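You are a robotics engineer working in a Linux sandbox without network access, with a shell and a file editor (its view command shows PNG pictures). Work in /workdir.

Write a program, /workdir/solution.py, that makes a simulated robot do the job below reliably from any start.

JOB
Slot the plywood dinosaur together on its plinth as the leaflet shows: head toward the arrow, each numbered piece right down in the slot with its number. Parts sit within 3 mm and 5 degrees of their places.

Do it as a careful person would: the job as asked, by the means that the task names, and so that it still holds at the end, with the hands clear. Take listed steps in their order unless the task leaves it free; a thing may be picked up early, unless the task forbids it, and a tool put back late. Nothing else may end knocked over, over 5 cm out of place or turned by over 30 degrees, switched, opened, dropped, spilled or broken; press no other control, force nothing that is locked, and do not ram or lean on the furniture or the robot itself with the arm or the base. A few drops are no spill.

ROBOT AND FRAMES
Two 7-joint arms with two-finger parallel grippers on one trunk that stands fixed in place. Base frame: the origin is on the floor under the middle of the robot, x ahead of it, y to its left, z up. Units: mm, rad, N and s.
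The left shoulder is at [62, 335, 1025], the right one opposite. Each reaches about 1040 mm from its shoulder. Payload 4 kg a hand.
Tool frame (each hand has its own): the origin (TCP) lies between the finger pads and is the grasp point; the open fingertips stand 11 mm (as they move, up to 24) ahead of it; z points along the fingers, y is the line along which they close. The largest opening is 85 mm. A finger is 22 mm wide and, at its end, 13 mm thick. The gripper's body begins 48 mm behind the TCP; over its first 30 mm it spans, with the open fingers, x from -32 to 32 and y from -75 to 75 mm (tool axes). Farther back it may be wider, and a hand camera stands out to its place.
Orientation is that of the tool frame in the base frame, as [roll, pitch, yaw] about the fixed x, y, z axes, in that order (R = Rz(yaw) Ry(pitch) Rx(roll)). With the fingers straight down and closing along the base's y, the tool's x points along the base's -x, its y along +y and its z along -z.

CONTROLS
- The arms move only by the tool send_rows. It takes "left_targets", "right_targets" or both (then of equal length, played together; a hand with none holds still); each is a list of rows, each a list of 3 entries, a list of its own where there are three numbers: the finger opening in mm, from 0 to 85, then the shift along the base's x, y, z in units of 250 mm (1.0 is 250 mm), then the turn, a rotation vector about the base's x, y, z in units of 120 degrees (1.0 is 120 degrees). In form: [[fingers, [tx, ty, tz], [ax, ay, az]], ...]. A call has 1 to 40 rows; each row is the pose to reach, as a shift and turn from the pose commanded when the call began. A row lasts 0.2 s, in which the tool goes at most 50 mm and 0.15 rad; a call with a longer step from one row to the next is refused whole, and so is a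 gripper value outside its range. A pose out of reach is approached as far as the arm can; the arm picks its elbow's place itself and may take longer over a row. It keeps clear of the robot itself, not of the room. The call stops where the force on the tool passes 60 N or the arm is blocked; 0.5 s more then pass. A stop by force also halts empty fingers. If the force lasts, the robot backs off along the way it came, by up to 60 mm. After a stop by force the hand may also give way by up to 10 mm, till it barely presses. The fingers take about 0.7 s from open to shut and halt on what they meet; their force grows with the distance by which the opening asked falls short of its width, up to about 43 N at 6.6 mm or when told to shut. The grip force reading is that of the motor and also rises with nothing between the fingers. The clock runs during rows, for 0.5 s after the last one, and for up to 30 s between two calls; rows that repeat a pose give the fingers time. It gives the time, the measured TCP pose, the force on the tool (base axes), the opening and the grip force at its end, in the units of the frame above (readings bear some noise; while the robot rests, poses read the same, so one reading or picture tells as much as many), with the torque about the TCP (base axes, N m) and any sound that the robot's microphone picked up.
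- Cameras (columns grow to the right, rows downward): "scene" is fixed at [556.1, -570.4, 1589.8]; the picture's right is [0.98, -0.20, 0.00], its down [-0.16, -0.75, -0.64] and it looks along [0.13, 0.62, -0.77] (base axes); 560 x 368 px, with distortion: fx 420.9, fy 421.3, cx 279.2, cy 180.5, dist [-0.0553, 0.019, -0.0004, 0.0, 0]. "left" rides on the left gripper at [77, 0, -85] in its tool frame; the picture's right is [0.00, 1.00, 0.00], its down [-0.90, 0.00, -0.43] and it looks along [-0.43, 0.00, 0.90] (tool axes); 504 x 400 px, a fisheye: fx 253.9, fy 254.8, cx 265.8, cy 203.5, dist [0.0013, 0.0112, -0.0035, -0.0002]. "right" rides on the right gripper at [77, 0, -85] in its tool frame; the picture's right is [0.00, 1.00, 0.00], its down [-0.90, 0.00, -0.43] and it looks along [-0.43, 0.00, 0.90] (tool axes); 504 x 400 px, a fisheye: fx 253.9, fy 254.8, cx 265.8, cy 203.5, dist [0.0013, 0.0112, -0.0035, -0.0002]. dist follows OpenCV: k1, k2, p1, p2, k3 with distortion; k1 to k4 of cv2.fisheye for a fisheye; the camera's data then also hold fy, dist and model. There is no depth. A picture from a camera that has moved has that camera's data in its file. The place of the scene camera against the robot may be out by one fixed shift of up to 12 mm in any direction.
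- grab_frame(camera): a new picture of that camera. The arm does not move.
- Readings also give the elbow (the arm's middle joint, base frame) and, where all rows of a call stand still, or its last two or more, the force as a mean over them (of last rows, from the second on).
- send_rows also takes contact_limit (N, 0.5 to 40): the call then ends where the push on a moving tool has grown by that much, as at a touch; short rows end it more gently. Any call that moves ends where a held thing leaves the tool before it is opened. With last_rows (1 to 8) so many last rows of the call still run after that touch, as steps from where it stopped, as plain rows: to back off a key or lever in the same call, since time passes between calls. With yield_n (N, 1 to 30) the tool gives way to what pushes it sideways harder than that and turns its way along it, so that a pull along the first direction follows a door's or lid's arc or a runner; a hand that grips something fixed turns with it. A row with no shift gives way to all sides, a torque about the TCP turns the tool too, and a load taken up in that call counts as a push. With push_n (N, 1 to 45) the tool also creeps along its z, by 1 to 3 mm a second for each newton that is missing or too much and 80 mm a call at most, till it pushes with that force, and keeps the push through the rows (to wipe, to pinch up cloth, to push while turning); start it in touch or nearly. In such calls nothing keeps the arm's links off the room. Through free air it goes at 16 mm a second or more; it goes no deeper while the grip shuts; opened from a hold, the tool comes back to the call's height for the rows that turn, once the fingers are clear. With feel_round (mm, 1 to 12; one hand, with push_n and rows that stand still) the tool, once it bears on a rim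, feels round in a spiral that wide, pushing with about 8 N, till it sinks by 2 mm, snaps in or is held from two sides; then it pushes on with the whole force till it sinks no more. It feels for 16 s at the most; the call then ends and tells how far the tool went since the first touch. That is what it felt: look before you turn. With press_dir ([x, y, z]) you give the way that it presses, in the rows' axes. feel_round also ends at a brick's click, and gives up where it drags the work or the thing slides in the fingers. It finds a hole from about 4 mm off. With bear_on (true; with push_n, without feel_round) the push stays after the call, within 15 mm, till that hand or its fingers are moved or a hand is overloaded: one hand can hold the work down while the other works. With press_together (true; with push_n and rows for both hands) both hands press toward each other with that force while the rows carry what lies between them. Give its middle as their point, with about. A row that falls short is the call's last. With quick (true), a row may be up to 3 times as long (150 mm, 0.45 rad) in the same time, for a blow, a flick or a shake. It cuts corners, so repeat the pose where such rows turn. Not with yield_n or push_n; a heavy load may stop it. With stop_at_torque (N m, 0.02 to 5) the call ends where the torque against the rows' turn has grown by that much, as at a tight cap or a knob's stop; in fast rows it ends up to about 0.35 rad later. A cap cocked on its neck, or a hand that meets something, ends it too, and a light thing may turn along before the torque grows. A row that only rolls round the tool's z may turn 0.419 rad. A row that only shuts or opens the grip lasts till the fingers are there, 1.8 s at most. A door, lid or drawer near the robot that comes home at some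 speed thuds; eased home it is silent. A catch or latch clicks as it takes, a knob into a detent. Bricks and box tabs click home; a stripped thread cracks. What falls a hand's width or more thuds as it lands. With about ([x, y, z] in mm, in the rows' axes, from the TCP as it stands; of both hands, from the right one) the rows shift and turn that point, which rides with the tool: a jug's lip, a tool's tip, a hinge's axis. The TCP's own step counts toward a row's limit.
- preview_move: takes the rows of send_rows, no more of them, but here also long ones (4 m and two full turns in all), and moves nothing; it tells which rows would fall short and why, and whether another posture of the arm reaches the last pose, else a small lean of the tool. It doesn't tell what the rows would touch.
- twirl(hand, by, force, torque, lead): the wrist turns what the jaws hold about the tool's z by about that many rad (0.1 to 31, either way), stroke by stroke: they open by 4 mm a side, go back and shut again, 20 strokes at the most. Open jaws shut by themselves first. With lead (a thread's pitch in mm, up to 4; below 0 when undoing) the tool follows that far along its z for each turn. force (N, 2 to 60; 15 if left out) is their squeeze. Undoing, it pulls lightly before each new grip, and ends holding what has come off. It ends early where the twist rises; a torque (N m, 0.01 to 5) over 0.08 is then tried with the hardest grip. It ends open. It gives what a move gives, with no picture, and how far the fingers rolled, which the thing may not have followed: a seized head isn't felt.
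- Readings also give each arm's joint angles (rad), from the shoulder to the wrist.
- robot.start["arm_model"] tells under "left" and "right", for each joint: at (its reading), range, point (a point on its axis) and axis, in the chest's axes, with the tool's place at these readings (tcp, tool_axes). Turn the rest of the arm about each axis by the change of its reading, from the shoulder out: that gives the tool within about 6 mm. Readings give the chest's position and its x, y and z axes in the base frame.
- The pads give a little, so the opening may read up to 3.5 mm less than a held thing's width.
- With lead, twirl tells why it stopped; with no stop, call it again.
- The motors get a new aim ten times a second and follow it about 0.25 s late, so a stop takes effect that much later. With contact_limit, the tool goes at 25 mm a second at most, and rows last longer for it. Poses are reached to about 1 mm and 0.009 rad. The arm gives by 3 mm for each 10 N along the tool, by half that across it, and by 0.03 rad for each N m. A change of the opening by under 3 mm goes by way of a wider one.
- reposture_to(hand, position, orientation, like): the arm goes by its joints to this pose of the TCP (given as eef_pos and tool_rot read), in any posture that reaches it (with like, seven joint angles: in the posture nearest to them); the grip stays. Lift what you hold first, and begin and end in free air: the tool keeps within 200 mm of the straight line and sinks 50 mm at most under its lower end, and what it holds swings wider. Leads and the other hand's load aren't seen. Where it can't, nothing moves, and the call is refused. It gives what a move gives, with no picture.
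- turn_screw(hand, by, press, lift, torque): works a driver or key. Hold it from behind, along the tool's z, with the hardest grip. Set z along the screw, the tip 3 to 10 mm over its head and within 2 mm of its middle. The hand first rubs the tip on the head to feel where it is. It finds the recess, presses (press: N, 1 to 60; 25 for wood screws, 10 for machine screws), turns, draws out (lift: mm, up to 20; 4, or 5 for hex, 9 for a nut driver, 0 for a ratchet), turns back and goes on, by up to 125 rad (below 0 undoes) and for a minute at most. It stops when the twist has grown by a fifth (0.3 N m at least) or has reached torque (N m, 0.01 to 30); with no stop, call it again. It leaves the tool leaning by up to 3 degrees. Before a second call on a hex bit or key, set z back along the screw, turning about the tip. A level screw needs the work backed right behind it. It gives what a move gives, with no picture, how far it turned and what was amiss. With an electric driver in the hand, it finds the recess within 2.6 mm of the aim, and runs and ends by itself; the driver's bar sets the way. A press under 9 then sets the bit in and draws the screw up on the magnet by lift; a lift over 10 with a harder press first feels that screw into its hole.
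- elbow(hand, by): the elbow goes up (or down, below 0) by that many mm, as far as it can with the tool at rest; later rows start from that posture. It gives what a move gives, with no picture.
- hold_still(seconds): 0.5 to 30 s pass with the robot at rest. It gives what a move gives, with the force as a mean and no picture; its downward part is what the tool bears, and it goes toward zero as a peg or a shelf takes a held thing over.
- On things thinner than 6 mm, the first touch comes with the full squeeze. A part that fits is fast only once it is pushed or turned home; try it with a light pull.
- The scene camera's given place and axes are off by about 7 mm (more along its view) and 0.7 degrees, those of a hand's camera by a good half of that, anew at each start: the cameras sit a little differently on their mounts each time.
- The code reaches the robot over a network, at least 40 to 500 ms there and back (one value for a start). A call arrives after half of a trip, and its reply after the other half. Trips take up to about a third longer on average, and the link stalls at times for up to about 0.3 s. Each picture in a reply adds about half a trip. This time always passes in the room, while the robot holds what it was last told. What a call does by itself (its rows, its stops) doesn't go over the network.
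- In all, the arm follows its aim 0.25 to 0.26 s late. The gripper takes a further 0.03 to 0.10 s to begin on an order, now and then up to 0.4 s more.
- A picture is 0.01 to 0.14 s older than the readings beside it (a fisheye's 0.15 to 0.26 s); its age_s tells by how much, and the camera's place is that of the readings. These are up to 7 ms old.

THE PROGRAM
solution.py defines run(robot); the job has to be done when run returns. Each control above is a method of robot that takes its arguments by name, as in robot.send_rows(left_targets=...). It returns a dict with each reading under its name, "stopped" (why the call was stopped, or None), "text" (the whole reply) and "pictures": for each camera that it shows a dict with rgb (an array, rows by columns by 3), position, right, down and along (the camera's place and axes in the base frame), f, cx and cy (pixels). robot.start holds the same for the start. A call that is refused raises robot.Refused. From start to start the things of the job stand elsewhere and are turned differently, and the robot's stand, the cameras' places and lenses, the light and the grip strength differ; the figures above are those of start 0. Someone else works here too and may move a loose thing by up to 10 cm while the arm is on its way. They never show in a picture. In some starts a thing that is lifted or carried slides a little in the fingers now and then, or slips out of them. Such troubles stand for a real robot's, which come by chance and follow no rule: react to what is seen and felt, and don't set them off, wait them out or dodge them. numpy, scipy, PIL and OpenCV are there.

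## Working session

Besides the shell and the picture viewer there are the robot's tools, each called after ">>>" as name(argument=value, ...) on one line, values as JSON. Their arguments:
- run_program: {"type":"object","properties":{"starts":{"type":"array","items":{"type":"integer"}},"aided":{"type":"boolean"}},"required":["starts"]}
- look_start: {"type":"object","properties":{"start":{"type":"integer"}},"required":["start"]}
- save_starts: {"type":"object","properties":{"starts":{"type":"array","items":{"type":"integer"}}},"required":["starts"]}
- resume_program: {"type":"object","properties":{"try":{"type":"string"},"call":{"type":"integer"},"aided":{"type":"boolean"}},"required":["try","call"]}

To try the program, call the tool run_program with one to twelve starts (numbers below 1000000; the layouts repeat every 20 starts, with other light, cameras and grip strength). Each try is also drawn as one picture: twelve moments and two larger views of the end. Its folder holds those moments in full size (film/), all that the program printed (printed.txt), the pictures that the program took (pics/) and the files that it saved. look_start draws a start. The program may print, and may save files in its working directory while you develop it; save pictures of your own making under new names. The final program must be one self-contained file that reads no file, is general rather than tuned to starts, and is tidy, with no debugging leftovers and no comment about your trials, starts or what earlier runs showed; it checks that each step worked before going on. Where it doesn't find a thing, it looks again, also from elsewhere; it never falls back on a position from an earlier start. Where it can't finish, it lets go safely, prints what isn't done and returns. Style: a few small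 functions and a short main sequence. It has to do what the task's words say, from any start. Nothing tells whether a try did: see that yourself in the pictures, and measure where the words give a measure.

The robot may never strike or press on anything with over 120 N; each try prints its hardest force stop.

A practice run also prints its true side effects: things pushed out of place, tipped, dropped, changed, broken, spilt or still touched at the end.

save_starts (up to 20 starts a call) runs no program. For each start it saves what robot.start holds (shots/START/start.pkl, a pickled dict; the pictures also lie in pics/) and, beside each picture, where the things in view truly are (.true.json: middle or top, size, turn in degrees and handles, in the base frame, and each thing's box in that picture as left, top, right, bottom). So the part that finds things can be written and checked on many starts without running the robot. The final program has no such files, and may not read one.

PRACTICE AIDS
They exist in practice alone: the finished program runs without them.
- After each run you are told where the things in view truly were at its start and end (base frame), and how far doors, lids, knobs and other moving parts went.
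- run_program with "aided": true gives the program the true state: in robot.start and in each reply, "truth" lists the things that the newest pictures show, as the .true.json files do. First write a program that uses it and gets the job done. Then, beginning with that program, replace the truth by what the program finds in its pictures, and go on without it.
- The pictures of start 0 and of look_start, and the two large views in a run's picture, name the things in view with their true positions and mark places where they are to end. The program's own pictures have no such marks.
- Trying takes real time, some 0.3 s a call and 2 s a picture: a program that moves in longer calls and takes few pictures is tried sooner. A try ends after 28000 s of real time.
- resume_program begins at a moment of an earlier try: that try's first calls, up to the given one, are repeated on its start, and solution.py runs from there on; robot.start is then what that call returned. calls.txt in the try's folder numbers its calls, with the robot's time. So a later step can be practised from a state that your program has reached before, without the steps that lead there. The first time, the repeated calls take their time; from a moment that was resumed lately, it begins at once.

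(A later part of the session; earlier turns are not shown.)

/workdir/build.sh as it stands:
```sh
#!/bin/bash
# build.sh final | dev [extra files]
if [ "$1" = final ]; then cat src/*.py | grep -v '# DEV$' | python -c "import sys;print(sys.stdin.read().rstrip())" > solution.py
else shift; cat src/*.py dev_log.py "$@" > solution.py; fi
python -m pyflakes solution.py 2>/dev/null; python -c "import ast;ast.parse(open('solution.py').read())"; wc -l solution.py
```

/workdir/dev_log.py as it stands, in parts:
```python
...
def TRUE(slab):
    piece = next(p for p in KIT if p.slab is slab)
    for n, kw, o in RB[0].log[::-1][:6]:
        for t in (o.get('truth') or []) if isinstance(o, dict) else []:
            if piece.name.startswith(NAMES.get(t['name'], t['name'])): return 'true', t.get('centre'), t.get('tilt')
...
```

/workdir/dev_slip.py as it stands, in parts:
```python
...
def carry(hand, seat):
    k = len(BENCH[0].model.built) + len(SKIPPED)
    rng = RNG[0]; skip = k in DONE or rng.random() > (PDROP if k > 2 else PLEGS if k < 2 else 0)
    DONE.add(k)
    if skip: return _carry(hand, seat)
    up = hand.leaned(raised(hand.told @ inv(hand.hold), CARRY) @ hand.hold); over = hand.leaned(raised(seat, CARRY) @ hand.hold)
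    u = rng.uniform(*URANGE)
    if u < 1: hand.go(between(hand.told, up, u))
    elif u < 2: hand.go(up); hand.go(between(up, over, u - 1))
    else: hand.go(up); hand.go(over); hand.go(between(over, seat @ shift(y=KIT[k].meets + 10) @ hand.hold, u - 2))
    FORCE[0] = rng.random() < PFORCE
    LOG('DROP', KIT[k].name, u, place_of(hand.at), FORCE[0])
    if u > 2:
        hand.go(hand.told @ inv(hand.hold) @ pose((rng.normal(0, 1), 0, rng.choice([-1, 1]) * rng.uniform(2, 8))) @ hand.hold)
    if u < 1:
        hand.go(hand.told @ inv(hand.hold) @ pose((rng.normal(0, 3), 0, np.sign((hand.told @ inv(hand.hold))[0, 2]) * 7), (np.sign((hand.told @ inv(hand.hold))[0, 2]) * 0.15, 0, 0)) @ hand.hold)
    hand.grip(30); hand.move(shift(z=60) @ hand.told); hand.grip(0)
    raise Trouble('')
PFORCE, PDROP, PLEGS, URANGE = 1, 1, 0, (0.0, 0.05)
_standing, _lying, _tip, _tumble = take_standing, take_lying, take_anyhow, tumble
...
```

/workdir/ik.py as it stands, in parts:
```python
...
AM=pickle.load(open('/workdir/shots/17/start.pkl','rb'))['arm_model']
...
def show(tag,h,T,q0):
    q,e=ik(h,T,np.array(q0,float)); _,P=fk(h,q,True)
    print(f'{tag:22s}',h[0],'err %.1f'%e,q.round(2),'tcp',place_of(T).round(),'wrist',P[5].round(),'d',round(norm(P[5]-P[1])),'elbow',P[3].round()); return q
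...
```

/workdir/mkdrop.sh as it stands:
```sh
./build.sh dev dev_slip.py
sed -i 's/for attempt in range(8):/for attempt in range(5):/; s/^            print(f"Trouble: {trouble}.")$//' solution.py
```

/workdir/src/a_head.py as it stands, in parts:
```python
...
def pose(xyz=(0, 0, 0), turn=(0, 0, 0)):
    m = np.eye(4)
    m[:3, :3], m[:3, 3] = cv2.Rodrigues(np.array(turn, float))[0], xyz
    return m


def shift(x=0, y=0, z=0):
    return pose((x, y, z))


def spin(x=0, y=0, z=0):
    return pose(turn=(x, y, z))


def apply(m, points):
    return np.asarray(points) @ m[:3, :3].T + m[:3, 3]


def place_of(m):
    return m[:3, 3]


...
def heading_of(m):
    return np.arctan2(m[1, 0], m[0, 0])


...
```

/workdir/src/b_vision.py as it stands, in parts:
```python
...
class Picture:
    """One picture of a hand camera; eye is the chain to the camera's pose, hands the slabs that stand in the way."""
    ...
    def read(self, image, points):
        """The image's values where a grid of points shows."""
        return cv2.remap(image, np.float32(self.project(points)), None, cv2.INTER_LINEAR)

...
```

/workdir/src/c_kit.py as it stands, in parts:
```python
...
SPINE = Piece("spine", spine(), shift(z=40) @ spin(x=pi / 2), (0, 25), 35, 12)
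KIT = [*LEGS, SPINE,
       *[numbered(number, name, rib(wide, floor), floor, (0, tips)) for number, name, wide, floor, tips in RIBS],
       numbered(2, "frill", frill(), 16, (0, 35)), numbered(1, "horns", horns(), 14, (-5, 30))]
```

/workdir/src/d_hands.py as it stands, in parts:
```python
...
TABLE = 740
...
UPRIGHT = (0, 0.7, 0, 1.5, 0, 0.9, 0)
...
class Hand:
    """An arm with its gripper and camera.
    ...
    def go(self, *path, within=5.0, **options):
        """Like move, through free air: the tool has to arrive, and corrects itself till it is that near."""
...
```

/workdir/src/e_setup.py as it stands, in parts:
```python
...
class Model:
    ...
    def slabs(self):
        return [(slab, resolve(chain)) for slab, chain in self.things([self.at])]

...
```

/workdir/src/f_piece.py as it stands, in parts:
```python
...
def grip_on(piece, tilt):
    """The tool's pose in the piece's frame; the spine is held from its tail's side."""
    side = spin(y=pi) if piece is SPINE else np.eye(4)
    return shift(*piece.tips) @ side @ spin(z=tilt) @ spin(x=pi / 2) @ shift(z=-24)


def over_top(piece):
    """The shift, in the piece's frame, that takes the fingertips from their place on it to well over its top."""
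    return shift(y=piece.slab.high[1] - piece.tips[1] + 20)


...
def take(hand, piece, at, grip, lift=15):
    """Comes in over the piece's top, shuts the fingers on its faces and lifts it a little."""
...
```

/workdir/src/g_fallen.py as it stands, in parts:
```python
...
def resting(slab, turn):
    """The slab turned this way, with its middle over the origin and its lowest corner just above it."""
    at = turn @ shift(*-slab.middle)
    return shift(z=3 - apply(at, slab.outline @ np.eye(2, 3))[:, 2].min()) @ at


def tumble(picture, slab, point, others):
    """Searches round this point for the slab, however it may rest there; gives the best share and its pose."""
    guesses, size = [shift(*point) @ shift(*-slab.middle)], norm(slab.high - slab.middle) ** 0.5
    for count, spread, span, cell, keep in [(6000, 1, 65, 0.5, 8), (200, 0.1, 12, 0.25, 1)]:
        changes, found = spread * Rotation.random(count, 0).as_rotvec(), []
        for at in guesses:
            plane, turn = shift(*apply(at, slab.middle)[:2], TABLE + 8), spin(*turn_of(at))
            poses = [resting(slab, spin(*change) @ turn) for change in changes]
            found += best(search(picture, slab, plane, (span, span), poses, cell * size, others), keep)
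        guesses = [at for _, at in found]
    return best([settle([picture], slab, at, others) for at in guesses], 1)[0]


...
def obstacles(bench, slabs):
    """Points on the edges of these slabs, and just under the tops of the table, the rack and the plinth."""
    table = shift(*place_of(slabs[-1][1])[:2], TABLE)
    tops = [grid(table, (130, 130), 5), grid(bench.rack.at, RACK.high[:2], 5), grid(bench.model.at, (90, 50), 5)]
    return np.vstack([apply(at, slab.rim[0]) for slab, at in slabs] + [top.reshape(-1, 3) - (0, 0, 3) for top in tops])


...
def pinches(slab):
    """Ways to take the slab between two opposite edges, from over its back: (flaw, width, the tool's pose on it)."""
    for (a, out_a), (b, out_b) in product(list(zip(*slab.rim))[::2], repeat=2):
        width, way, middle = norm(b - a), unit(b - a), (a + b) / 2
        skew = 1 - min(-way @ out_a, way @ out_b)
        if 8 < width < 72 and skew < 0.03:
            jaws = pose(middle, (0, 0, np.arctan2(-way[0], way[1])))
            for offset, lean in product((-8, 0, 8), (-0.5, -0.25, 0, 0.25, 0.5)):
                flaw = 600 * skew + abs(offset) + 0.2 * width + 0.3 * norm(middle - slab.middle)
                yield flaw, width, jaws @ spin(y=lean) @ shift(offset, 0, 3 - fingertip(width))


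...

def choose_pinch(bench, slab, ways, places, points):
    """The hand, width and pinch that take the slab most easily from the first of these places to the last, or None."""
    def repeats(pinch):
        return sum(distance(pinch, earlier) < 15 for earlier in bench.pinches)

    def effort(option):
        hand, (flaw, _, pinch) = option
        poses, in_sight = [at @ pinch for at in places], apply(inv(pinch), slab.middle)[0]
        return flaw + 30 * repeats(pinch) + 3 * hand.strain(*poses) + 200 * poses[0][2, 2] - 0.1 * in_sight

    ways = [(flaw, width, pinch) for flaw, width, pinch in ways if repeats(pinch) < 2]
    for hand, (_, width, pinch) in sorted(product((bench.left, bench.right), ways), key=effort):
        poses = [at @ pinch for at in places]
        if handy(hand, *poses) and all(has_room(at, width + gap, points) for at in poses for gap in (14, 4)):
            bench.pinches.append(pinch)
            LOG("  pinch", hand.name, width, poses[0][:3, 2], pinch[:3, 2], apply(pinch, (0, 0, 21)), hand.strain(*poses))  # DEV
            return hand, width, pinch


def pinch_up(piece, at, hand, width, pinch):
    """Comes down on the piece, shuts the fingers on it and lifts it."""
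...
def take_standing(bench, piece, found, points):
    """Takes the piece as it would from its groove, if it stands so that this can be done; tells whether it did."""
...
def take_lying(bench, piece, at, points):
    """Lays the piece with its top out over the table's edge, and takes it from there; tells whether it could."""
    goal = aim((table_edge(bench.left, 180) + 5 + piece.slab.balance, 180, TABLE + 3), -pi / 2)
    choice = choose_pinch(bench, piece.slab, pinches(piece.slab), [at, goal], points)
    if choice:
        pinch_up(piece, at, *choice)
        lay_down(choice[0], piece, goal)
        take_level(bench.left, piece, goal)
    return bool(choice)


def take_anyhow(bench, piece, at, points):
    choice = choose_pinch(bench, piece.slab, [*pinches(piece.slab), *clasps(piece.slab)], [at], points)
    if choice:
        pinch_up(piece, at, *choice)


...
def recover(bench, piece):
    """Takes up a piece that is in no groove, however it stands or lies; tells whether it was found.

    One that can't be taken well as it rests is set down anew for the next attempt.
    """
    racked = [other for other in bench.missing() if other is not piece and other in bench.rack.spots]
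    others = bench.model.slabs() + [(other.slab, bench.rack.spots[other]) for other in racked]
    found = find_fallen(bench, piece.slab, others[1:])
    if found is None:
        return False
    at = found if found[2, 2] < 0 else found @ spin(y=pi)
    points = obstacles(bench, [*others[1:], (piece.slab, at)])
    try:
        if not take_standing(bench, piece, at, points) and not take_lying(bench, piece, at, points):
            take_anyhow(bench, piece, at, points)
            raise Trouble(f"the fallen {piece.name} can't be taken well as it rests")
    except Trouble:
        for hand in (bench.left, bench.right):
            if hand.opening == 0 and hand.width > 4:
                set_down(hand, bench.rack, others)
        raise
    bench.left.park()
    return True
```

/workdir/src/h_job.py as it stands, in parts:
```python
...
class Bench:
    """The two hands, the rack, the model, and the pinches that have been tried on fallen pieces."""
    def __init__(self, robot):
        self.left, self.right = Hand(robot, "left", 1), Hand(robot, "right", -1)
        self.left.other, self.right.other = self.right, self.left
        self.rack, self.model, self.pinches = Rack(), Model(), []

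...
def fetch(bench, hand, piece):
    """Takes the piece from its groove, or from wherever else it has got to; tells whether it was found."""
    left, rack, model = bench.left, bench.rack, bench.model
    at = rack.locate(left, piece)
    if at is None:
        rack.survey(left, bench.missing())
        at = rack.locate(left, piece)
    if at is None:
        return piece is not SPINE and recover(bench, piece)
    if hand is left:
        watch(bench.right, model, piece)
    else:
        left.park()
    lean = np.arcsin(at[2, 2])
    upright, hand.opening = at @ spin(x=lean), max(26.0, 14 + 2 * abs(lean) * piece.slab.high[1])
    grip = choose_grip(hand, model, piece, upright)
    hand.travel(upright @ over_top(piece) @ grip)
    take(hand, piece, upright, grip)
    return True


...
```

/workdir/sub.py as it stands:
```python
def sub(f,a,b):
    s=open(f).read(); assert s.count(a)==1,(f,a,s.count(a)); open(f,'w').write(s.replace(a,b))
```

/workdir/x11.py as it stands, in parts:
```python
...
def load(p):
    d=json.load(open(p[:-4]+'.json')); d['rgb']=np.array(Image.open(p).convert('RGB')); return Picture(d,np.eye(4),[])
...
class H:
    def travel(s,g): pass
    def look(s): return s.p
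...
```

View /workdir/runs/044_start242/film.png

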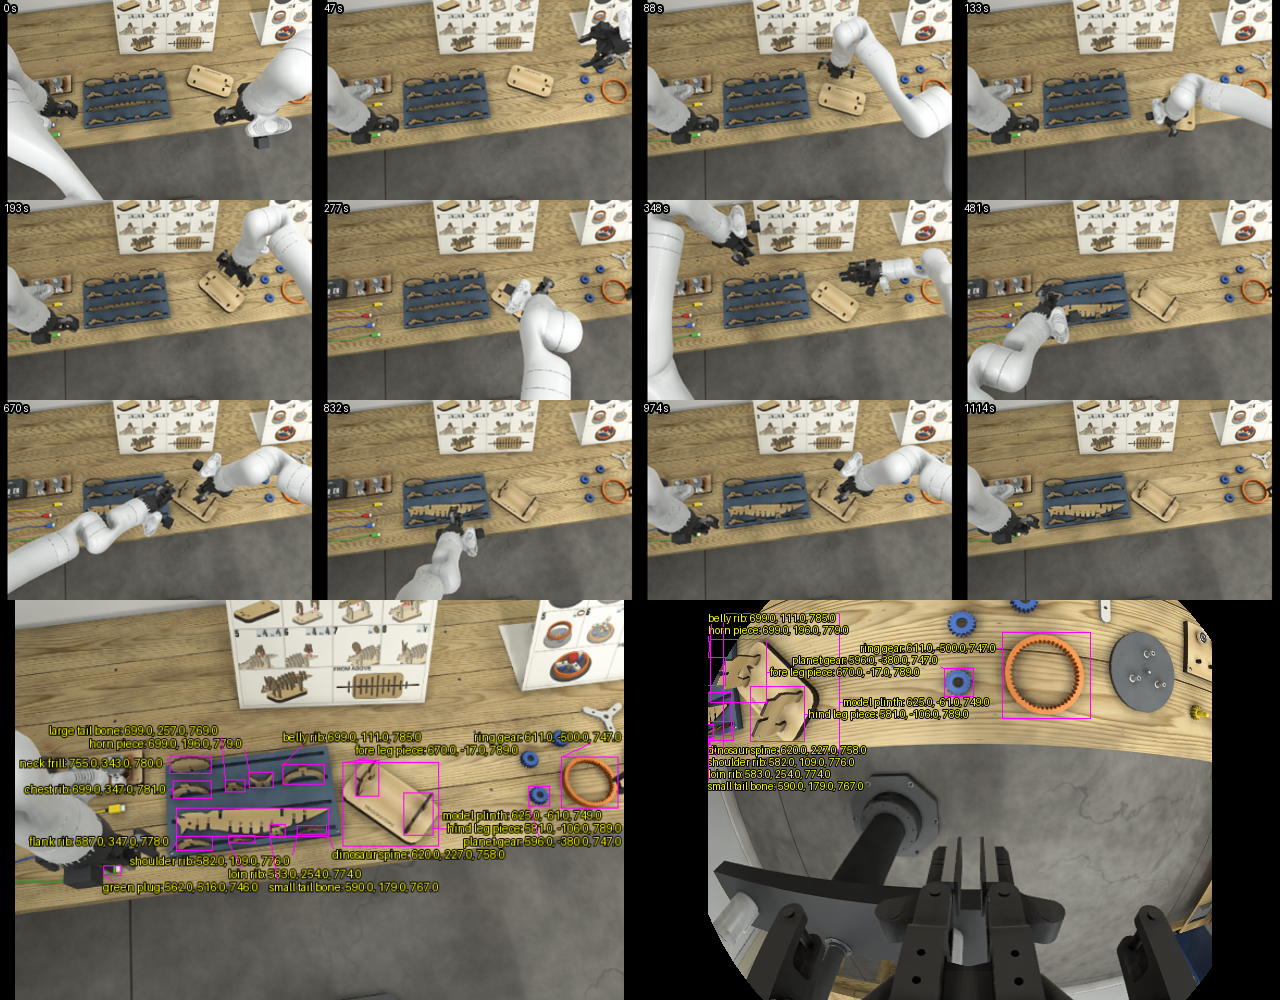

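```bash
cd /workdir; ls runs/044_start242 runs/044_start242/film; ls runs/044_start242/pics | wc -l; grep -n -i "stop\|left the\|thud\|slip" runs/044_start242/calls.txt runs/044_start240/calls.txt | cut -c1-260 | head -20; sed -n 225,275p runs/044_start242/calls.txt | cut -c1-200
```

```text
runs/044_start242:
calls.txt
film
film.png
pics
printed.txt
solution.py

runs/044_start242/film:
00_0s.png
01_47s.png
02_88s.png
03_133s.png
04_193s.png
05_277s.png
06_348s.png
07_481s.png
08_670s.png
09_832s.png
10_974s.png
11_1114s.png
300
225 429.4 s reposture_to
226 430.4 s send_rows
227 432.3 s send_rows
228 441.0 s reposture_to
229 443.6 s send_rows
230 446.4 s send_rows
231 448.6 s send_rows
232 449.8 s send_rows
233 452.5 s send_rows
234 453.3 s send_rows
235 454.6 s send_rows
236 456.3 s send_rows
237 459.6 s reposture_to
238 460.7 s send_rows
239 463.9 s reposture_to
240 464.9 s send_rows
241 465.1 s grab_frame
242 471.0 s reposture_to
243 472.0 s send_rows
244 475.8 s reposture_to
245 477.7 s send_rows
246 477.9 s grab_frame
247 480.5 s send_rows
248 485.9 s reposture_to
249 486.9 s send_rows
250 487.1 s grab_frame
251 493.5 s reposture_to
252 495.1 s send_rows
253 496.2 s send_rows
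254 496.3 s grab_frame
255 500.1 s send_rows
256 500.2 s grab_frame
257 504.1 s send_rows
258 504.2 s grab_frame
259 508.0 s send_rows
260 508.1 s grab_frame
261 511.9 s send_rows
262 512.0 s grab_frame
263 515.9 s send_rows
264 516.0 s grab_frame
265 522.1 s send_rows
266 525.0 s reposture_to
267 527.0 s send_rows
268 527.1 s grab_frame
269 529.8 s send_rows
270 533.5 s reposture_to
271 534.5 s send_rows
272 536.3 s reposture_to
273 537.7 s send_rows
274 543.9 s reposture_to
275 545.0 s send_rows
```

```bash
cd /workdir && ls runs/044_start242/pics | sed -n 1,300p | grep png | awk -F_ '$1>=218 && $1<=320' | tr '\n' ' '; echo; ls runs/044_start242/pics | grep png | head -70 | tr '\n' ' '; sed -n 275,300p runs/044_start242/calls.txt | tr '\n' ';'
```

```text
218_right.png 227_left.png 228_right.png 232_left.png 244_left.png 245_right.png 247_left.png 248_right.png 255_left.png 256_right.png 260_left.png 280_right.png 285_left.png 290_left.png 294_left.png 296_left.png 298_left.png 301_left.png 303_left.png 305_left.png 309_left.png 319_right.png 320_left.png 
000_left.png 000_right.png 000_scene.png 007_left.png 013_right.png 017_right.png 022_right.png 027_right.png 032_right.png 037_right.png 039_right.png 051_right.png 053_right.png 065_right.png 067_right.png 078_right.png 081_right.png 092_right.png 094_right.png 105_right.png 107_right.png 118_right.png 121_right.png 131_right.png 133_right.png 143_right.png 145_right.png 155_right.png 161_left.png 166_left.png 170_left.png 175_left.png 179_left.png 184_left.png 186_left.png 188_left.png 190_left.png 193_left.png 195_left.png 200_left.png 214_left.png 215_right.png 217_left.png 218_right.png 227_left.png 228_right.png 232_left.png 244_left.png 245_right.png 247_left.png 248_right.png 255_left.png 256_right.png 260_left.png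 280_right.png 285_left.png 290_left.png 294_left.png 296_left.png 298_left.png 301_left.png 303_left.png 305_left.png 309_left.png 319_right.png 320_left.png 321_right.png 322_left.png 323_right.png 324_left.png 275 545.0 s send_rows;276 546.2 s send_rows;277 546.3 s grab_frame;278 546.6 s grab_frame;279 548.2 s grab_frame;280 548.4 s grab_frame;281 559.6 s grab_frame;282 559.8 s grab_frame;283 562.9 s send_rows;284 564.3 s send_rows;285 566.2 s reposture_to;286 567.3 s send_rows;287 573.1 s reposture_to;288 574.1 s send_rows;289 577.3 s reposture_to;290 578.3 s send_rows;291 578.5 s grab_frame;292 584.5 s reposture_to;293 585.6 s send_rows;294 589.3 s reposture_to;295 591.3 s send_rows;296 591.4 s grab_frame;297 594.0 s send_rows;298 599.3 s reposture_to;299 600.3 s send_rows;300 600.5 s grab_frame;
```

```bash
cd /workdir && python - <<'E'
import cv2, numpy as np
d='runs/044_start242/pics/'
ims=[cv2.imread(d+n+'.png') for n in ['260_left','280_right','285_left','290_left']]
cv2.imwrite('v/s242.png',np.vstack([np.hstack(ims[:2]),np.hstack(ims[2:])]))
E
sed -n 212,246p runs/044_start242/calls.txt | tr '\n' ';'; cat runs/044_start242/printed.txt | head -5
```

```text
212 405.9 s grab_frame;213 408.1 s send_rows;214 409.2 s send_rows;215 410.2 s send_rows;216 411.2 s send_rows;217 413.1 s send_rows;218 413.2 s grab_frame;219 413.5 s grab_frame;220 416.0 s send_rows;221 420.7 s reposture_to;222 422.7 s send_rows;223 422.8 s grab_frame;224 425.6 s send_rows;225 429.4 s reposture_to;226 430.4 s send_rows;227 432.3 s send_rows;228 441.0 s reposture_to;229 443.6 s send_rows;230 446.4 s send_rows;231 448.6 s send_rows;232 449.8 s send_rows;233 452.5 s send_rows;234 453.3 s send_rows;235 454.6 s send_rows;236 456.3 s send_rows;237 459.6 s reposture_to;238 460.7 s send_rows;239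 463.9 s reposture_to;240 464.9 s send_rows;241 465.1 s grab_frame;242 471.0 s reposture_to;243 472.0 s send_rows;244 475.8 s reposture_to;245 477.7 s send_rows;246 477.9 s grab_frame;Trouble: the right hand was stopped on its way.
Trouble: the right hand was stopped on its way.
Trouble: the model or the spine isn't where it should be.
Trouble: the model or the spine isn't where it should be.
Trouble: the model or the spine isn't where it should be.
```

View /workdir/v/s242.png

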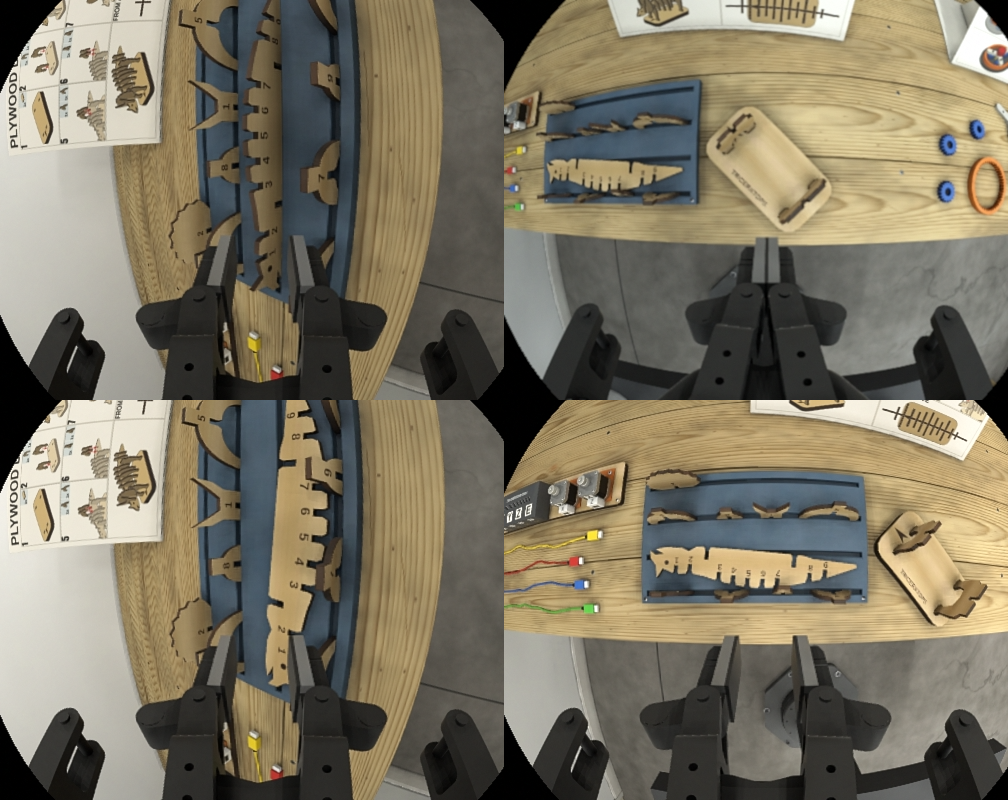

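```bash
cd /workdir && grep -h "STOP" runs/*/dev.txt | sed 's/^ *[0-9]* *STOP//' | sed 's/[0-9.]\+/N/g' | sort | uniq -c | sort -rn | head; grep -l -i "STOP.*\(slip\|left the\|leaves\|lost\|fell\)" runs/*/dev.txt | tr '\n' ' '
```

```text
    418  stopped in row N (right hand): the force on the tool changed by as much as was asked; the commanded pose now l
     46  stopped in row N (right hand): the held thing left the tool; the commanded pose is now the measured one
     35  stopped in row N (left hand): the force on the tool changed by as much as was asked; the commanded pose now li
     10  stopped in row N (left hand): the force on the tool changed by as much as was asked; the commanded pose now l
      8  stopped in row N (left hand): the held thing left the tool; the commanded pose is now the measured one
      4  stopped in row N (right hand): the force on the tool changed by as much as was asked; the commanded pose now 
      4  stopped in row N (right hand): the arm was blocked (hand on the other arm); the commanded pose is now the meas
      1  stopped in row N (left hand): the force on the tool passed its limit at N N (the readings are from after the 
      1  stopped in row N (left hand): the arm was blocked (hand on the other arm); the commanded pose is now the measu
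runs/012_start0/dev.txt runs/012_start1/dev.txt runs/013_start14/dev.txt runs/013_start3/dev.txt runs/013_start5/dev.txt runs/014_start16/dev.txt runs/014_start20/dev.txt runs/014_start3/dev.txt runs/014_start45/dev.txt runs/014_start5/dev.txt runs/015_start101/dev.txt runs/015_start102/dev.txt runs/016_start103/dev.txt runs/016_start106/dev.txt runs/016_start110/dev.txt runs/016_start114/dev.txt runs/016_start120/dev.txt runs/018_start121/dev.txt runs/018_start141/dev.txt runs/023_start0/dev.txt runs/023_start1/dev.txt runs/023_start2/dev.txt runs/024_start0/dev.txt runs/024_start1/dev.txt runs/025_start5/dev.txt runs/026_start8/dev.txt runs/027_start10/dev.txt runs/028_start28/dev.txt runs/028_start30/dev.txt runs/032_start42/dev.txt runs/032_start43/dev.txt runs/033_start45/dev.txt runs/034_start50/dev.txt runs/041_start60/dev.txt runs/041_start61/dev.txt runs/041_start63/dev.txt runs/041_start64/dev.txt runs/042_start62/dev.txt runs/042_start72/dev.txt 
```

```bash
cd /workdir && cat > x12.py <<'E'
import pickle, glob, numpy as np
np.set_printoptions(suppress=True, precision=1)
for f in sorted(glob.glob('runs/*/log.pkl')):
    try: st, log = pickle.load(open(f,'rb'))
    except Exception as e: continue
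    for k,(n,kw,o) in enumerate(log):
        if isinstance(o,dict) and o.get('stopped') and 'held thing' in o['stopped']:
            h='left' if '(left' in o['stopped'] else 'right'
            p=log[k-1][2]
            if not isinstance(p,dict): continue
            w0=p.get(h+'_grip_width')
            if w0 is None or not 3<w0<70: continue
            print(f.split('/')[1],k,h,o['stopped'][:16],'z',p[h+'_eef_pos'][2],'->',o[h+'_eef_pos'][2],'w',w0,'->',o[h+'_grip_width'],'F',o[h+'_finger_force'],'next',[(x[2].get(h+'_grip_width'),bool(x[2]['stopped'])) for x in log[k+1:k+3] if isinstance(x[2],dict)], [l for l in o['text'].split('\n') if 'sound' in l or 'heard' in l])
E
python x12.py
```

```text
027_start10 426 right stopped in row 3 z 783.4 -> 793.1 w 41.7 -> 0.2 F 18.1 next [(0.2, False), (0.2, False)] []
027_start10 633 right stopped in row 3 z 783.3 -> 789.8 w 41.7 -> 0.0 F 16.9 next [(None, False), (None, False)] []
028_start30 493 left stopped in row 4 z 782.8 -> 799.8 w 12.5 -> 0.0 F 35.5 next [(0.0, False), (0.0, False)] ['heard: thud']
032_start42 1170 left stopped in row 1 z 964.4 -> 962.7 w 5.9 -> 0.0 F 24.8 next [(0.0, False), (0.0, False)] []
034_start50 374 left stopped in row 6 z 780.2 -> 820.3 w 16.0 -> 0.1 F 33.1 next [(0.1, False), (0.1, False)] []
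041_start63 1488 right stopped in row 2 z 767.6 -> 771.8 w 54.5 -> 0.0 F 26.2 next [(54.6, False), (None, False)] []
042_start62 533 left stopped in row 1 z 896.6 -> 783.1 w 11.5 -> 0.0 F 21.9 next [(18.0, False), (18.0, False)] []
```

```bash
cd /workdir && for f in $(grep -l "held thing left" runs/*/dev.txt); do grep -n -B1 -A2 "held thing left" $f | grep -A3 -E "picked|step|sight" | cut -c1-150 | sed "s|^|$(echo $f | cut -d/ -f2) |" | head -8; done | head -50; grep -l "stopped on its way" runs/*/printed.txt | tr '\n' ' '
```

```text
013_start5 109-312   picked belly rib (5) 6.0 [ 0.01  0.43 -0.14] [ 0. 20.  0.]
013_start5 110:315    STOP stopped in row 1 (left hand): the held thing left the tool; the commanded pose is now the measured one
013_start5 111-315 TROUBLE the left hand was stopped on its way
013_start5 112-320 plinth 0.48 [ 618.55 -156.55  758.  ] -128.37
032_start42 391-1168   picked flank rib (6) 5.9 [-0.57 -0.12 -0.42] [ 0. 20.  0.]
032_start42 392:1171    STOP stopped in row 11 (left hand): the held thing left the tool; the commanded pose is now the measured one
032_start42 393-1171 TROUBLE 'the left hand was stopped on its way')
032_start42 394-1181 plinth 0.44 [624.04 -64.79 758.  ] -134.92
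034_start50 116-304   picked chest rib (4) 6.2 [0.21 0.55 0.89] [ 0. 20.  0.]
034_start50 117:307    STOP stopped in row 1 (left hand): the held thing left the tool; the commanded pose is now the measured one
034_start50 118-307 TROUBLE 'the left hand was stopped on its way')
034_start50 119-316 plinth 0.45 [ 621.61 -157.92  758.  ] -129.63
runs/012_start0/printed.txt runs/012_start1/printed.txt runs/012_start2/printed.txt runs/013_start13/printed.txt runs/013_start2/printed.txt runs/013_start5/printed.txt runs/017_start1/printed.txt runs/030_start205/printed.txt runs/030_start208/printed.txt runs/035_start218/printed.txt runs/036_start51/printed.txt runs/039_start232/printed.txt runs/039_start235/printed.txt runs/044_start240/printed.txt runs/044_start242/printed.txt 
```

```bash
cd /workdir && for r in runs/*_start232 runs/*_start235 runs/044_start240; do echo $r; cat $r/printed.txt | head -4; done; ls runs | tail -62 | tr '\n' ' '
```

```text
runs/039_start232
Trouble: the left hand was stopped on its way.
Trouble: the left hand didn't get to its place.
Trouble: the left hand didn't get to its place.
Trouble: the left hand didn't get to its place.
runs/040_start232
runs/039_start235
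Trouble: the left hand was stopped on its way.
The dinosaur is complete.
runs/044_start240
Trouble: the left hand was stopped on its way.
Trouble: the fallen chest rib (4) can't be taken well as it rests.
The dinosaur is complete.
033_start47 034_start48 034_start49 034_start50 035_start210 035_start211 035_start212 035_start213 035_start214 035_start215 035_start216 035_start217 035_start218 035_start219 036_start51 036_start52 036_start53 037_start218 037_start55 038_start220 038_start221 038_start222 038_start223 038_start224 038_start225 038_start226 038_start227 038_start228 038_start229 039_start230 039_start231 039_start232 039_start233 039_start234 039_start235 039_start236 039_start237 039_start238 039_start239 040_start232 041_start60 041_start61 041_start62 041_start63 041_start64 041_start72 042_start44 042_start62 042_start72 043_start44 043_start53 043_start62 044_start240 044_start241 044_start242 044_start243 044_start244 044_start245 044_start246 044_start247 044_start248 044_start249 
```

```bash
cd /workdir && cat > x13.py <<'E'
import pickle, glob, numpy as np
for r,a,b in [('013_start5',309,318),('034_start50',301,310),('032_start42',1165,1174)]:
    st, log = pickle.load(open(f'runs/{r}/log.pkl','rb'))
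    print(r)
    for k in range(a,b):
        n,kw,o=log[k]
        print(' ',k,n,len(kw.get('left_targets',[])),o.get('time_s'),o.get('left_eef_pos'),o.get('left_grip_width'),o.get('left_finger_force'),o.get('left_ft_force'),(o.get('stopped') or '')[:50],[l for l in o['text'].split('\n') if 'heard' in l])
E
python x13.py
```

```text
Traceback (most recent call last):
  File "/workdir/x13.py", line 3, in <module>
    st, log = pickle.load(open(f'runs/{r}/log.pkl','rb'))
                          ~~~~^^^^^^^^^^^^^^^^^^^^^^^^^^
FileNotFoundError: [Errno 2] No such file or directory: 'runs/013_start5/log.pkl'
```

```bash
cd /workdir && sed -i "s/('013_start5',309,318),//" x13.py && python x13.py; ls runs/*/log.pkl | wc -l
```

```text
034_start50
  301 send_rows 5 545.6 [698.8, 252.7, 859.9] 26.0 0.1 [1.4, -0.5, 0.4]  []
  302 send_rows 6 547.9 [699.3, 255.0, 821.5] 26.0 0.1 [0.2, -0.1, 0.5]  []
  303 send_rows 2 549.3 [699.4, 255.3, 822.0] 6.2 40.0 [0.2, -0.5, 0.4]  []
  304 send_rows 3 550.5 [700.2, 255.3, 836.2] 6.2 39.6 [0.1, -0.1, 0.1]  []
  305 send_rows 4 552.0 [702.7, 254.1, 970.3] 0.0 32.9 [0.6, 0.4, 0.1]  []
  306 send_rows 10 552.8 [702.3, 252.4, 970.2] 0.0 32.4 [0.2, -3.4, 0.1] stopped in row 1 (left hand): the held thing left  []
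  307 send_rows 3 554.0 [702.6, 254.7, 1018.4] 0.0 33.1 [0.6, -0.4, -0.3]  []
  308 send_rows 0 555.4 [702.6, 254.8, 1018.2] 0.0 33.0 [-0.7, 0.1, 0.1]  []
  309 reposture_to 0 564.4 [702.5, 254.8, 1018.2] 0.0 33.4 [-0.3, -0.1, 0.0]  []
032_start42
  1165 send_rows 5 2295.8 [588.6, 353.7, 853.2] 25.9 0.1 [-0.3, 0.0, 0.3]  []
  1166 send_rows 6 2298.2 [587.2, 355.0, 814.1] 25.9 0.0 [-0.1, -0.8, -0.1]  []
  1167 send_rows 2 2299.5 [587.2, 355.1, 814.3] 5.9 30.1 [0.3, 0.2, 0.2]  []
  1168 send_rows 3 2300.7 [587.6, 355.4, 830.6] 5.9 16.4 [-0.7, -0.7, 1.3]  []
  1169 send_rows 4 2302.1 [589.4, 355.2, 964.4] 5.9 29.8 [0.6, 1.0, -0.4]  []
  1170 send_rows 11 2305.2 [605.6, -75.7, 962.7] 0.0 24.8 [0.0, 0.1, -0.3] stopped in row 11 (left hand): the held thing left []
  1171 send_rows 3 2306.3 [604.9, -73.0, 1019.9] 0.0 24.9 [-0.7, -0.4, -0.1]  []
  1172 send_rows 0 2307.7 [605.0, -73.0, 1019.4] 0.0 25.4 [-0.7, -0.2, -0.2]  []
  1173 send_rows 0 2308.7 [605.0, -73.0, 1019.7] 0.0 25.2 [-1.2, -0.1, -0.6]  []
63
```

```bash
cd /workdir && sed -n 1,30p x11.py && cat ik.py | head -50
```

```text
from ik import *
import json, lib, time
lib.LOG=LOG=lambda *a:print(*a)
lib.TRUE=lambda s:None
def load(p):
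    d=json.load(open(p[:-4]+'.json')); d['rgb']=np.array(Image.open(p).convert('RGB')); return Picture(d,np.eye(4),[])
# table edge
for run in ('041_start64','041_start63','041_start61','041_start72','039_start235','039_start232'):
    for f in sorted(glob.glob(f'runs/{run}/pics/*_left.json')):
        d=json.load(open(f))
        if abs(d['position'][0]-520)<4 and abs(d['position'][1]-180)<4 and d['along'][0]<-.2:
            p=load(f[:-5]+'.png'); lib.look_down=lambda *a:p
            pts=grid(shift(490,180,TABLE),(60,40),.5)
            print(run,f[-14:],table_edge(None,180),'old',pts[0,np.argmax(np.gradient(p.read(p.channels[...,1],pts).mean(0))),0])
class Rb: start=pickle.load(open('shots/17/start.pkl','rb'))
b=Bench(Rb); b.rack.at=shift(671,225,755); b.model.at=shift(622,-61,758)@spin(z=radians(-136))
xy=[(755,229),(755,112),(643,225),(587,109),(699,347),(699,111),(587,347),(587,255),(699,257),(587,183),(755,343),(700,196)]
for p,(x,y) in zip(KIT,xy): b.rack.spots[p]=shift(x,y,746)@spin(z=-pi/2)@spin(x=pi/2)
piece=KIT[0]
others=b.model.slabs()+[(p.slab,b.rack.spots[p]) for p in KIT[1:]]
for s in (1,-1):
    found=shift(763.5,199.6,798)@spin(y=radians(11))@spin(z=-pi/2)@spin(x=pi/2)@spin(z=s*radians(31))@shift(*-piece.slab.middle)
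    print(found[2,:3]); at=found if found[2,2]<0 else found@spin(y=pi)
    points=obstacles(b,[*others[1:],(piece.slab,at)]); b.pinches=[]; t=time.time()
    c=choose_pinch(b,piece.slab,[*pinches(piece.slab),*clasps(piece.slab)],[at],points); print(time.time()-t)
    if c:
        h,w,p=c
        for z in (0,-80): show('z%d'%z,h.name,h.leaned(at@p@shift(z=z)) if z else at@p,UPRIGHT)
# leaning in the groove
class H:
from lib import *
from scipy.optimize import least_squares
AM=pickle.load(open('/workdir/shots/17/start.pkl','rb'))['arm_model']
def fk(h,q,all=False):
    m=AM[h]; T=shift(z=1025); P=[]
    for k in range(7):
        p=np.array(m['point'][k]); P.append(apply(T,p)); T=T@shift(*p)@spin(*unit(np.array(m['axis'][k]))*(q[k]-m['at'][k]))@shift(*-p)
    E=np.eye(4);E[:3,:3]=np.array(m['tool_axes']).T;E[:3,3]=m['tcp']
    return (T@E,P) if all else T@E
def ik(h,T,q0):
    lo,hi=np.array(AM[h]['range']).T
    def f(q):
        F=fk(h,q); return np.r_[place_of(F)-place_of(T),300*turn_of(F@inv(T)),0.3*(q-q0)]
    r=least_squares(f,np.clip(q0,lo+.01,hi-.01),bounds=(lo,hi)); return r.x,norm(r.fun[:6])
def show(tag,h,T,q0):
    q,e=ik(h,T,np.array(q0,float)); _,P=fk(h,q,True)
    print(f'{tag:22s}',h[0],'err %.1f'%e,q.round(2),'tcp',place_of(T).round(),'wrist',P[5].round(),'d',round(norm(P[5]-P[1])),'elbow',P[3].round()); return q
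if __name__=='__main__':
  np.set_printoptions(suppress=True,linewidth=200)
  d=radians
  for c in (75,225):
    print('c',c)
    M=shift(620,c-281,758)@spin(z=d(228))
    QL=[0.1,0.8,-0.1,1.3,0,1.0,1.3]; QR=[0,0.8,0,1.3,0,1.0,-0.6]
    show('rackfind','left',aim((557,200,994),0,d(20)),[0,.5,0,1.5,0,1,-.3])
    show('plinthfind','right',aim((557,-230,994),0,d(20)),QR)
    for y in (-110,0,110): show('survey','left',view((660,c+y,770),250,0,d(35),d(90)),QL)
    for x in (109,0,-109):
      show('watch','right',view(apply(M,(x,0,85)),180,d(68),d(60),d(-90)),[0.5,0.3,0,2.2,0,-0.5,0])
      show('insert','left',M@crosswise(x,130)@spin(z=d(20))@spin(x=pi/2),QL)
    show('watchspine','left',view(apply(M,(0,0,85)),230,d(-42),d(55),d(90)),[0,.3,0,2.2,0,-.5,1.5])
    show('watchspine0','left',view(apply(M,(0,0,85)),250,d(-42),d(50),0),[0,.3,0,2.2,0,-.5,0])
    show('spinepick','right',aim((643,c-14,791),d(90),d(35)),QR)
    show('spineup','right',aim((643,c-14,900),d(90),d(35)),QR)
    show('spineput','right',aim(apply(M,(14,0,130)),d(48),d(35)),QR)
    for h in (-120,-60,0,60,120,180): show('drag%d'%h,'right',aim((650,c-300,770),d(h)),QR)
```

```bash
cd /workdir && python - <<'E'
from sub import sub
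f='src/g_fallen.py'
sub(f,'''            poses = [resting(slab, spin(*change) @ turn) for change in changes]
''','''            poses = [resting(slab, spin(*change) @ turn) for change in changes]
            poses = [at for at in poses if apply(at, slab.middle)[2] < 65]
''')
sub(f,'''    """Ways to take the slab between two opposite edges, from over its back: (flaw, width, the tool's pose on it)."""''',
'''    """Ways to take the slab between two opposite edges, from over a face: (flaw, width, the tool's pose on it)."""''')
sub(f,'''            for offset, lean in product((-8, 0, 8), (-0.5, -0.25, 0, 0.25, 0.5)):''','''            for offset, lean, side in product((-8, 0, 8), (-0.5, -0.25, 0, 0.25, 0.5), (0, pi)):''')
sub(f,'''jaws @ spin(y=lean) @ shift(offset''','''jaws @ spin(y=side + lean) @ shift(offset''')
sub(f,'''def choose_pinch(bench, slab, ways, places, points):''','''def choose_pinch(bench, hands, slab, ways, places, points):''')
sub(f,'''sorted(product((bench.left, bench.right), ways), key=effort)''','''sorted(product(hands, ways), key=effort)''')
sub(f,'''choose_pinch(bench, piece.slab, pinches(piece.slab), [at, goal], points)''','''choose_pinch(bench, bench.hands, piece.slab, pinches(piece.slab), [at, goal], points)''')
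sub(f,'''choose_pinch(bench, piece.slab, [*pinches''','''choose_pinch(bench, bench.hands, piece.slab, [*pinches''')
sub(f,'''def take_anyhow(''','''def hand_over(bench, piece, at, points):
    """Takes the spine by its edges, off its middle, and passes it to the right hand; tells whether it could."""
    (left, right), grip = bench.hands, grip_on(piece, radians(20))
    heading, roll = radians((-60, 145) if at[2, 2] < 0 else (200, 45))
    meeting = shift(560, 60, TABLE + 200) @ spin(z=heading) @ spin(x=roll)
    ways = [(flaw, width, pinch) for flaw, width, pinch in pinches(piece.slab) if abs(place_of(pinch)[0] - 10) > 60]
    choice = choose_pinch(bench, [left], piece.slab, ways, [at, meeting], points)
    if choice:
        pinch_up(piece, at, *choice)
        left.travel(shift(-60, 150, 40) @ meeting @ left.hold)
        right.opening = 26.0
        right.travel(meeting @ over_top(piece) @ grip @ shift(z=-80))
        left.go(meeting @ left.hold)
        right.go(meeting @ over_top(piece) @ grip)
        take(right, piece, meeting, grip, 0)
        left.grip(left.width + 14)
        left.go(left.told @ shift(z=-60), step=15)
    return bool(choice)


def take_anyhow(''')
sub(f,'''    at = found if found[2, 2] < 0 else found @ spin(y=pi)
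''','''    at = found if found[2, 2] < 0 or piece is SPINE else found @ spin(y=pi)
    means = [hand_over] if piece is SPINE else [take_standing, take_lying]
''')
sub(f,'''        if not take_standing(bench, piece, at, points) and not take_lying(bench, piece, at, points):''','''        if not any(take_up(bench, piece, at, points) for take_up in means):''')
sub(f,'''        for hand in (bench.left, bench.right):
            if hand.opening''','''        for hand in bench.hands:
            if hand.opening''')
f='src/h_job.py'
sub(f,'''        self.left, self.right = Hand(''','''        self.hands = self.left, self.right = Hand(''')
sub(f,'''        return piece is not SPINE and recover(bench, piece)''','''        return recover(bench, piece)''')
sub(f,'''    for hand in (bench.left, bench.right):
        if hand.holds''','''    for hand in bench.hands:
        if hand.holds''')
E
cat lib.py; cat > x14.py <<'E'
from ik import *
import json, lib, time
np.set_printoptions(suppress=True,linewidth=200,precision=2)
lib.LOG=LOG=lambda *a:print(*a)
lib.TRUE=lambda s:None
def load(p):
    d=json.load(open(p[:-4]+'.json')); d['rgb']=np.array(Image.open(p).convert('RGB')); return Picture(d,np.eye(4),[])
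class Rb: start=pickle.load(open('shots/17/start.pkl','rb'))
b=Bench(Rb); b.rack.at=shift(671,225,755); b.model.at=shift(625,-61,758)@spin(z=radians(-135)); b.model.built=KIT[:2]
xy=[(755,229),(755,112),(643,225),(585,109),(699,347),(699,111),(587,347),(585,255),(699,257),(587,180),(755,343),(700,196)]
for p,(x,y) in zip(KIT,xy): b.rack.spots[p]=shift(x,y,746)@spin(z=-pi/2)@spin(x=pi/2)
others=b.model.slabs()+[(p.slab,b.rack.spots[p]) for p in KIT[3:]]
pic=load('runs/044_start242/pics/290_left.png')
for pt in [(560,225),(670,225),(780,225),(670,105)]:
    t=time.time(); s,at=tumble(pic,SPINE.slab,(*pt,TABLE),others[1:]); print(pt,s,apply(at,SPINE.slab.middle),at[2,:3],np.degrees(heading_of(at)),time.time()-t)
for at in (shift(620,227,758)@spin(z=radians(-96))@spin(x=pi)@shift(*-SPINE.slab.middle), shift(670,227,758)@spin(z=radians(-88))@shift(*-SPINE.slab.middle), shift(670,77,758)@spin(z=radians(-88))@shift(*-SPINE.slab.middle)):
    points=obstacles(b,[*others[1:],(SPINE.slab,at)]); b.pinches=[]; t=time.time()
    heading, roll = radians((-60, 145) if at[2, 2] < 0 else (200, 45))
    meeting = shift(560, 60, TABLE + 200) @ spin(z=heading) @ spin(x=roll)
    ways = [(flaw, width, pinch) for flaw, width, pinch in pinches(SPINE.slab) if abs(place_of(pinch)[0] - 10) > 60]
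    c=choose_pinch(b,[b.left],SPINE.slab,ways,[at,meeting],points); print(len(ways),time.time()-t)
    grip=grip_on(SPINE,radians(20))
    if c:
        h,w,p=c
        show('pick','left',at@p,UPRIGHT); show('pre','left',shift(-60,150,40)@meeting@p,UPRIGHT); show('meet','left',meeting@p,UPRIGHT)
    show('standby','right',meeting@over_top(SPINE)@grip@shift(z=-80),UPRIGHT); show('take','right',meeting@grip,UPRIGHT)
print(AM['left']['range'])
E
python x14.py
```

```text
import glob
exec(''.join(open(f).read() for f in sorted(glob.glob('/workdir/src/*.py'))))
import pickle
from PIL import Image
from sheet import sheet
def overlay(pic,slabs,sc=3,crop=None,others=()):
    im=cv2.resize(pic.data['rgb'],None,fx=sc,fy=sc,interpolation=cv2.INTER_CUBIC); allp=[]
    for k,(s,at) in enumerate(slabs):
        p,pull,miss,w=pic.match(s,at,[*slabs[:k],*slabs[k+1:],*others],1.5)
        if not len(p): continue
        uv=(pic.project(p)+.5)*sc-.5; allp.append(uv)
        for q,m,ww in zip(uv,miss,w):
            cv2.circle(im,tuple(np.int32(q*4)),4,(0,255,0) if abs(m)<.8 and ww>.3 else (255,0,0),-1,cv2.LINE_AA,2)
    return im
np.set_printoptions(suppress=True,linewidth=200,precision=2)
class Run:
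    def __init__(s,name):
        s.start,s.L=pickle.load(open(f'/workdir/runs/{name}/log.pkl','rb'))
        s.pics=[i for i,(n,kw,o) in enumerate(s.L) if n=='grab_frame']
    def hands(s,i):
        l,r=Hand(s,'left',1),Hand(s,'right',-1); l.other,r.other=r,l
        while i>=0 and not (isinstance(s.L[i][2],dict) and 'left_tool_rot' in s.L[i][2]): i-=1
        if i>=0: l.read(s.L[i][2]); r.read(s.L[i][2])
        return l,r
    def pic(s,i,lens):
        l,r=s.hands(i); (k,d),=s.L[i][2]['pictures'].items()
        return Picture(d,lens,gripper(l.at,l.width)+gripper(r.at,r.width))
(560, 225) 0.9385174774461322 [619.98 229.27 763.89] [ 0.01 -0.03 -1.  ] -95.59171570365233 6.547663450241089
(670, 225) 0.9375771409013506 [619.98 229.27 763.8 ] [ 0.01 -0.04 -1.  ] -95.36764296678044 6.742779970169067
(780, 225) 0.3294098580739013 [774.48 197.32 776.28] [-0.12 -0.96  0.25] 87.78040589840163 6.0190651416778564
(670, 105) 0.24447068450449658 [612.95 166.44 767.33] [-0.05  0.04 -1.  ] -97.32687385101582 6.907394170761108
  pinch left 40.58879166940962 [-0.  0. -1.] [0. 0. 1.] [-73.37  20.2    1.52] 0
6220 3.813419818878174
pick                   l err 0.0 [-0.16  0.95 -0.41  1.34  0.41  0.94  1.43] tcp [633. 300. 777.] wrist [ 633.  300. 1087.] d 579 elbow [ 396.  391. 1272.]
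pre                    l err 0.0 [-0.28  0.69 -0.42  1.23 -0.09  1.77  1.02] tcp [ 459.  271. 1008.] wrist [ 612.  360. 1261.] d 603 elbow [ 315.  408. 1351.]
meet                   l err 0.0 [ 0.02  0.9  -0.43  0.95 -0.13  1.74  0.78] tcp [519. 121. 968.] wrist [ 672.  210. 1221.] d 655 elbow [ 389.  329. 1287.]
standby                r err 0.0 [ 0.01  0.14 -0.33  2.3   1.23 -0.5   0.54] tcp [ 458.  -40. 1037.] wrist [ 304. -251. 1204.] d 314 elbow [ 117. -335. 1442.]
take                   r err 0.0 [ 0.24  0.48 -0.27  2.12  0.73 -0.47  1.02] tcp [530.  33. 967.] wrist [ 377. -177. 1134.] d 370 elbow [ 249. -289. 1399.]
  pinch left 44.89548762006877 [ 0. -0. -1.] [ 0.  0. -1.] [-57.22  21.25  -2.12] 0
6220 3.6126675605773926
pick                   l err 0.0 [ 0.26  0.98  0.39  1.22 -0.39  1.01 -1.56] tcp [663. 285. 777.] wrist [ 663.  285. 1086.] d 607 elbow [ 401.  244. 1256.]
pre                    l err 0.0 [-0.39  0.44 -0.21  1.75 -0.84  1.02  0.21] tcp [ 554.  228. 1008.] wrist [ 479.  434. 1227.] d 478 elbow [ 223.  403. 1406.]
meet                   l err 0.0 [-0.18  0.63 -0.43  1.63 -0.74  0.67 -0.07] tcp [614.  78. 968.] wrist [ 539.  284. 1187.] d 510 elbow [ 300.  379. 1367.]
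standby                r err 0.0 [-0.25  0.54 -0.5   1.51 -0.68  0.99  0.38] tcp [ 568.  -65. 1060.] wrist [ 538. -294. 1265.] d 538 elbow [ 264. -388. 1388.]
take                   r err 0.0 [-0.17  0.73 -0.72  1.59 -0.52  0.61  0.27] tcp [564.  26. 974.] wrist [ 535. -204. 1179.] d 517 elbow [ 334. -384. 1340.]
6220 8.413743495941162
standby                r err 0.0 [-0.25  0.54 -0.5   1.51 -0.68  0.99  0.38] tcp [ 568.  -65. 1060.] wrist [ 538. -294. 1265.] d 538 elbow [ 264. -388. 1388.]
take                   r err 0.0 [-0.17  0.73 -0.72  1.59 -0.52  0.61  0.27] tcp [564.  26. 974.] wrist [ 535. -204. 1179.] d 517 elbow [ 334. -384. 1340.]
[[-3.05433, 3.05433], [-2.19911, 2.19911], [-3.05433, 3.05433], [0.03491, 2.53073], [-3.05433, 3.05433], [-2.04204, 2.04204], [-3.05433, 3.05433]]
```

```bash
cd /workdir && python - <<'E'
s=open('dev_slip.py').read()
s=s.replace("(PDROP if k > 2 else PLEGS if k < 2 else 0)","(k == 2)")
s=s.replace("""pose((rng.normal(0, 3), 0, np.sign((hand.told @ inv(hand.hold))[0, 2]) * 7), (np.sign((hand.told @ inv(hand.hold))[0, 2]) * 0.15, 0, 0))""","""pose((rng.normal(0, 3), 0, SIDE() * 8), (SIDE() * 0.2, rng.normal(0, 0.02), 0))""")
s=s.replace("1, 1, 0, (0.0, 0.05)","0, 1, 0, (0.0, 0.05)")
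s=s.replace("KIT[:4]","KIT[:3]")
s+='''
def SIDE(): return 1 if int(abs(RB[0].start['left_eef_pos'][0])) % 2 else -1
_hand_over = hand_over
def hand_over(bench, *a):
    try: return _hand_over(bench, *a)
    finally: RB[0].grab_frame(camera='scene'); LOG('  pinch handed', bench.right.width, bench.right.force)
_take = take
def take(hand, piece, at, grip, lift=15):
    if lift == 0: RB[0].grab_frame(camera='scene'); hand.look(); LOG('  pinch meeting', apply(at, piece.slab.middle), TRUE(piece.slab))
    _take(hand, piece, at, grip, lift)
    if lift == 0: LOG('  pinch forces', hand.force, hand.other.force, hand.width, hand.other.width)
'''
open('dev_slip.py','w').write(s)
import pickle
for k in range(20):
    try: st=pickle.load(open(f'shots/{k}/start.pkl','rb')); print(k, st['left_eef_pos'][0], end='; ')
    except Exception as e: pass
for r in ('043_start62','043_start44','043_start53','042_start72'):
    st,_=pickle.load(open(f'runs/{r}/log.pkl','rb')); print(r, st['left_eef_pos'][0])
E
./mkdrop.sh
```

```text
0 518.4; 1 421.1; 2 448.5; 3 501.9; 4 520.6; 5 494.4; 6 513.4; 7 485.3; 8 447.7; 9 475.9; 10 485.2; 11 513.3; 12 505.4; 13 492.0; 14 523.9; 15 527.9; 16 497.0; 17 481.7; 18 420.0; 19 432.2; 043_start62 469.2
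043_start44 443.4
043_start53 490.8
042_start72 521.4
1399 solution.py
```

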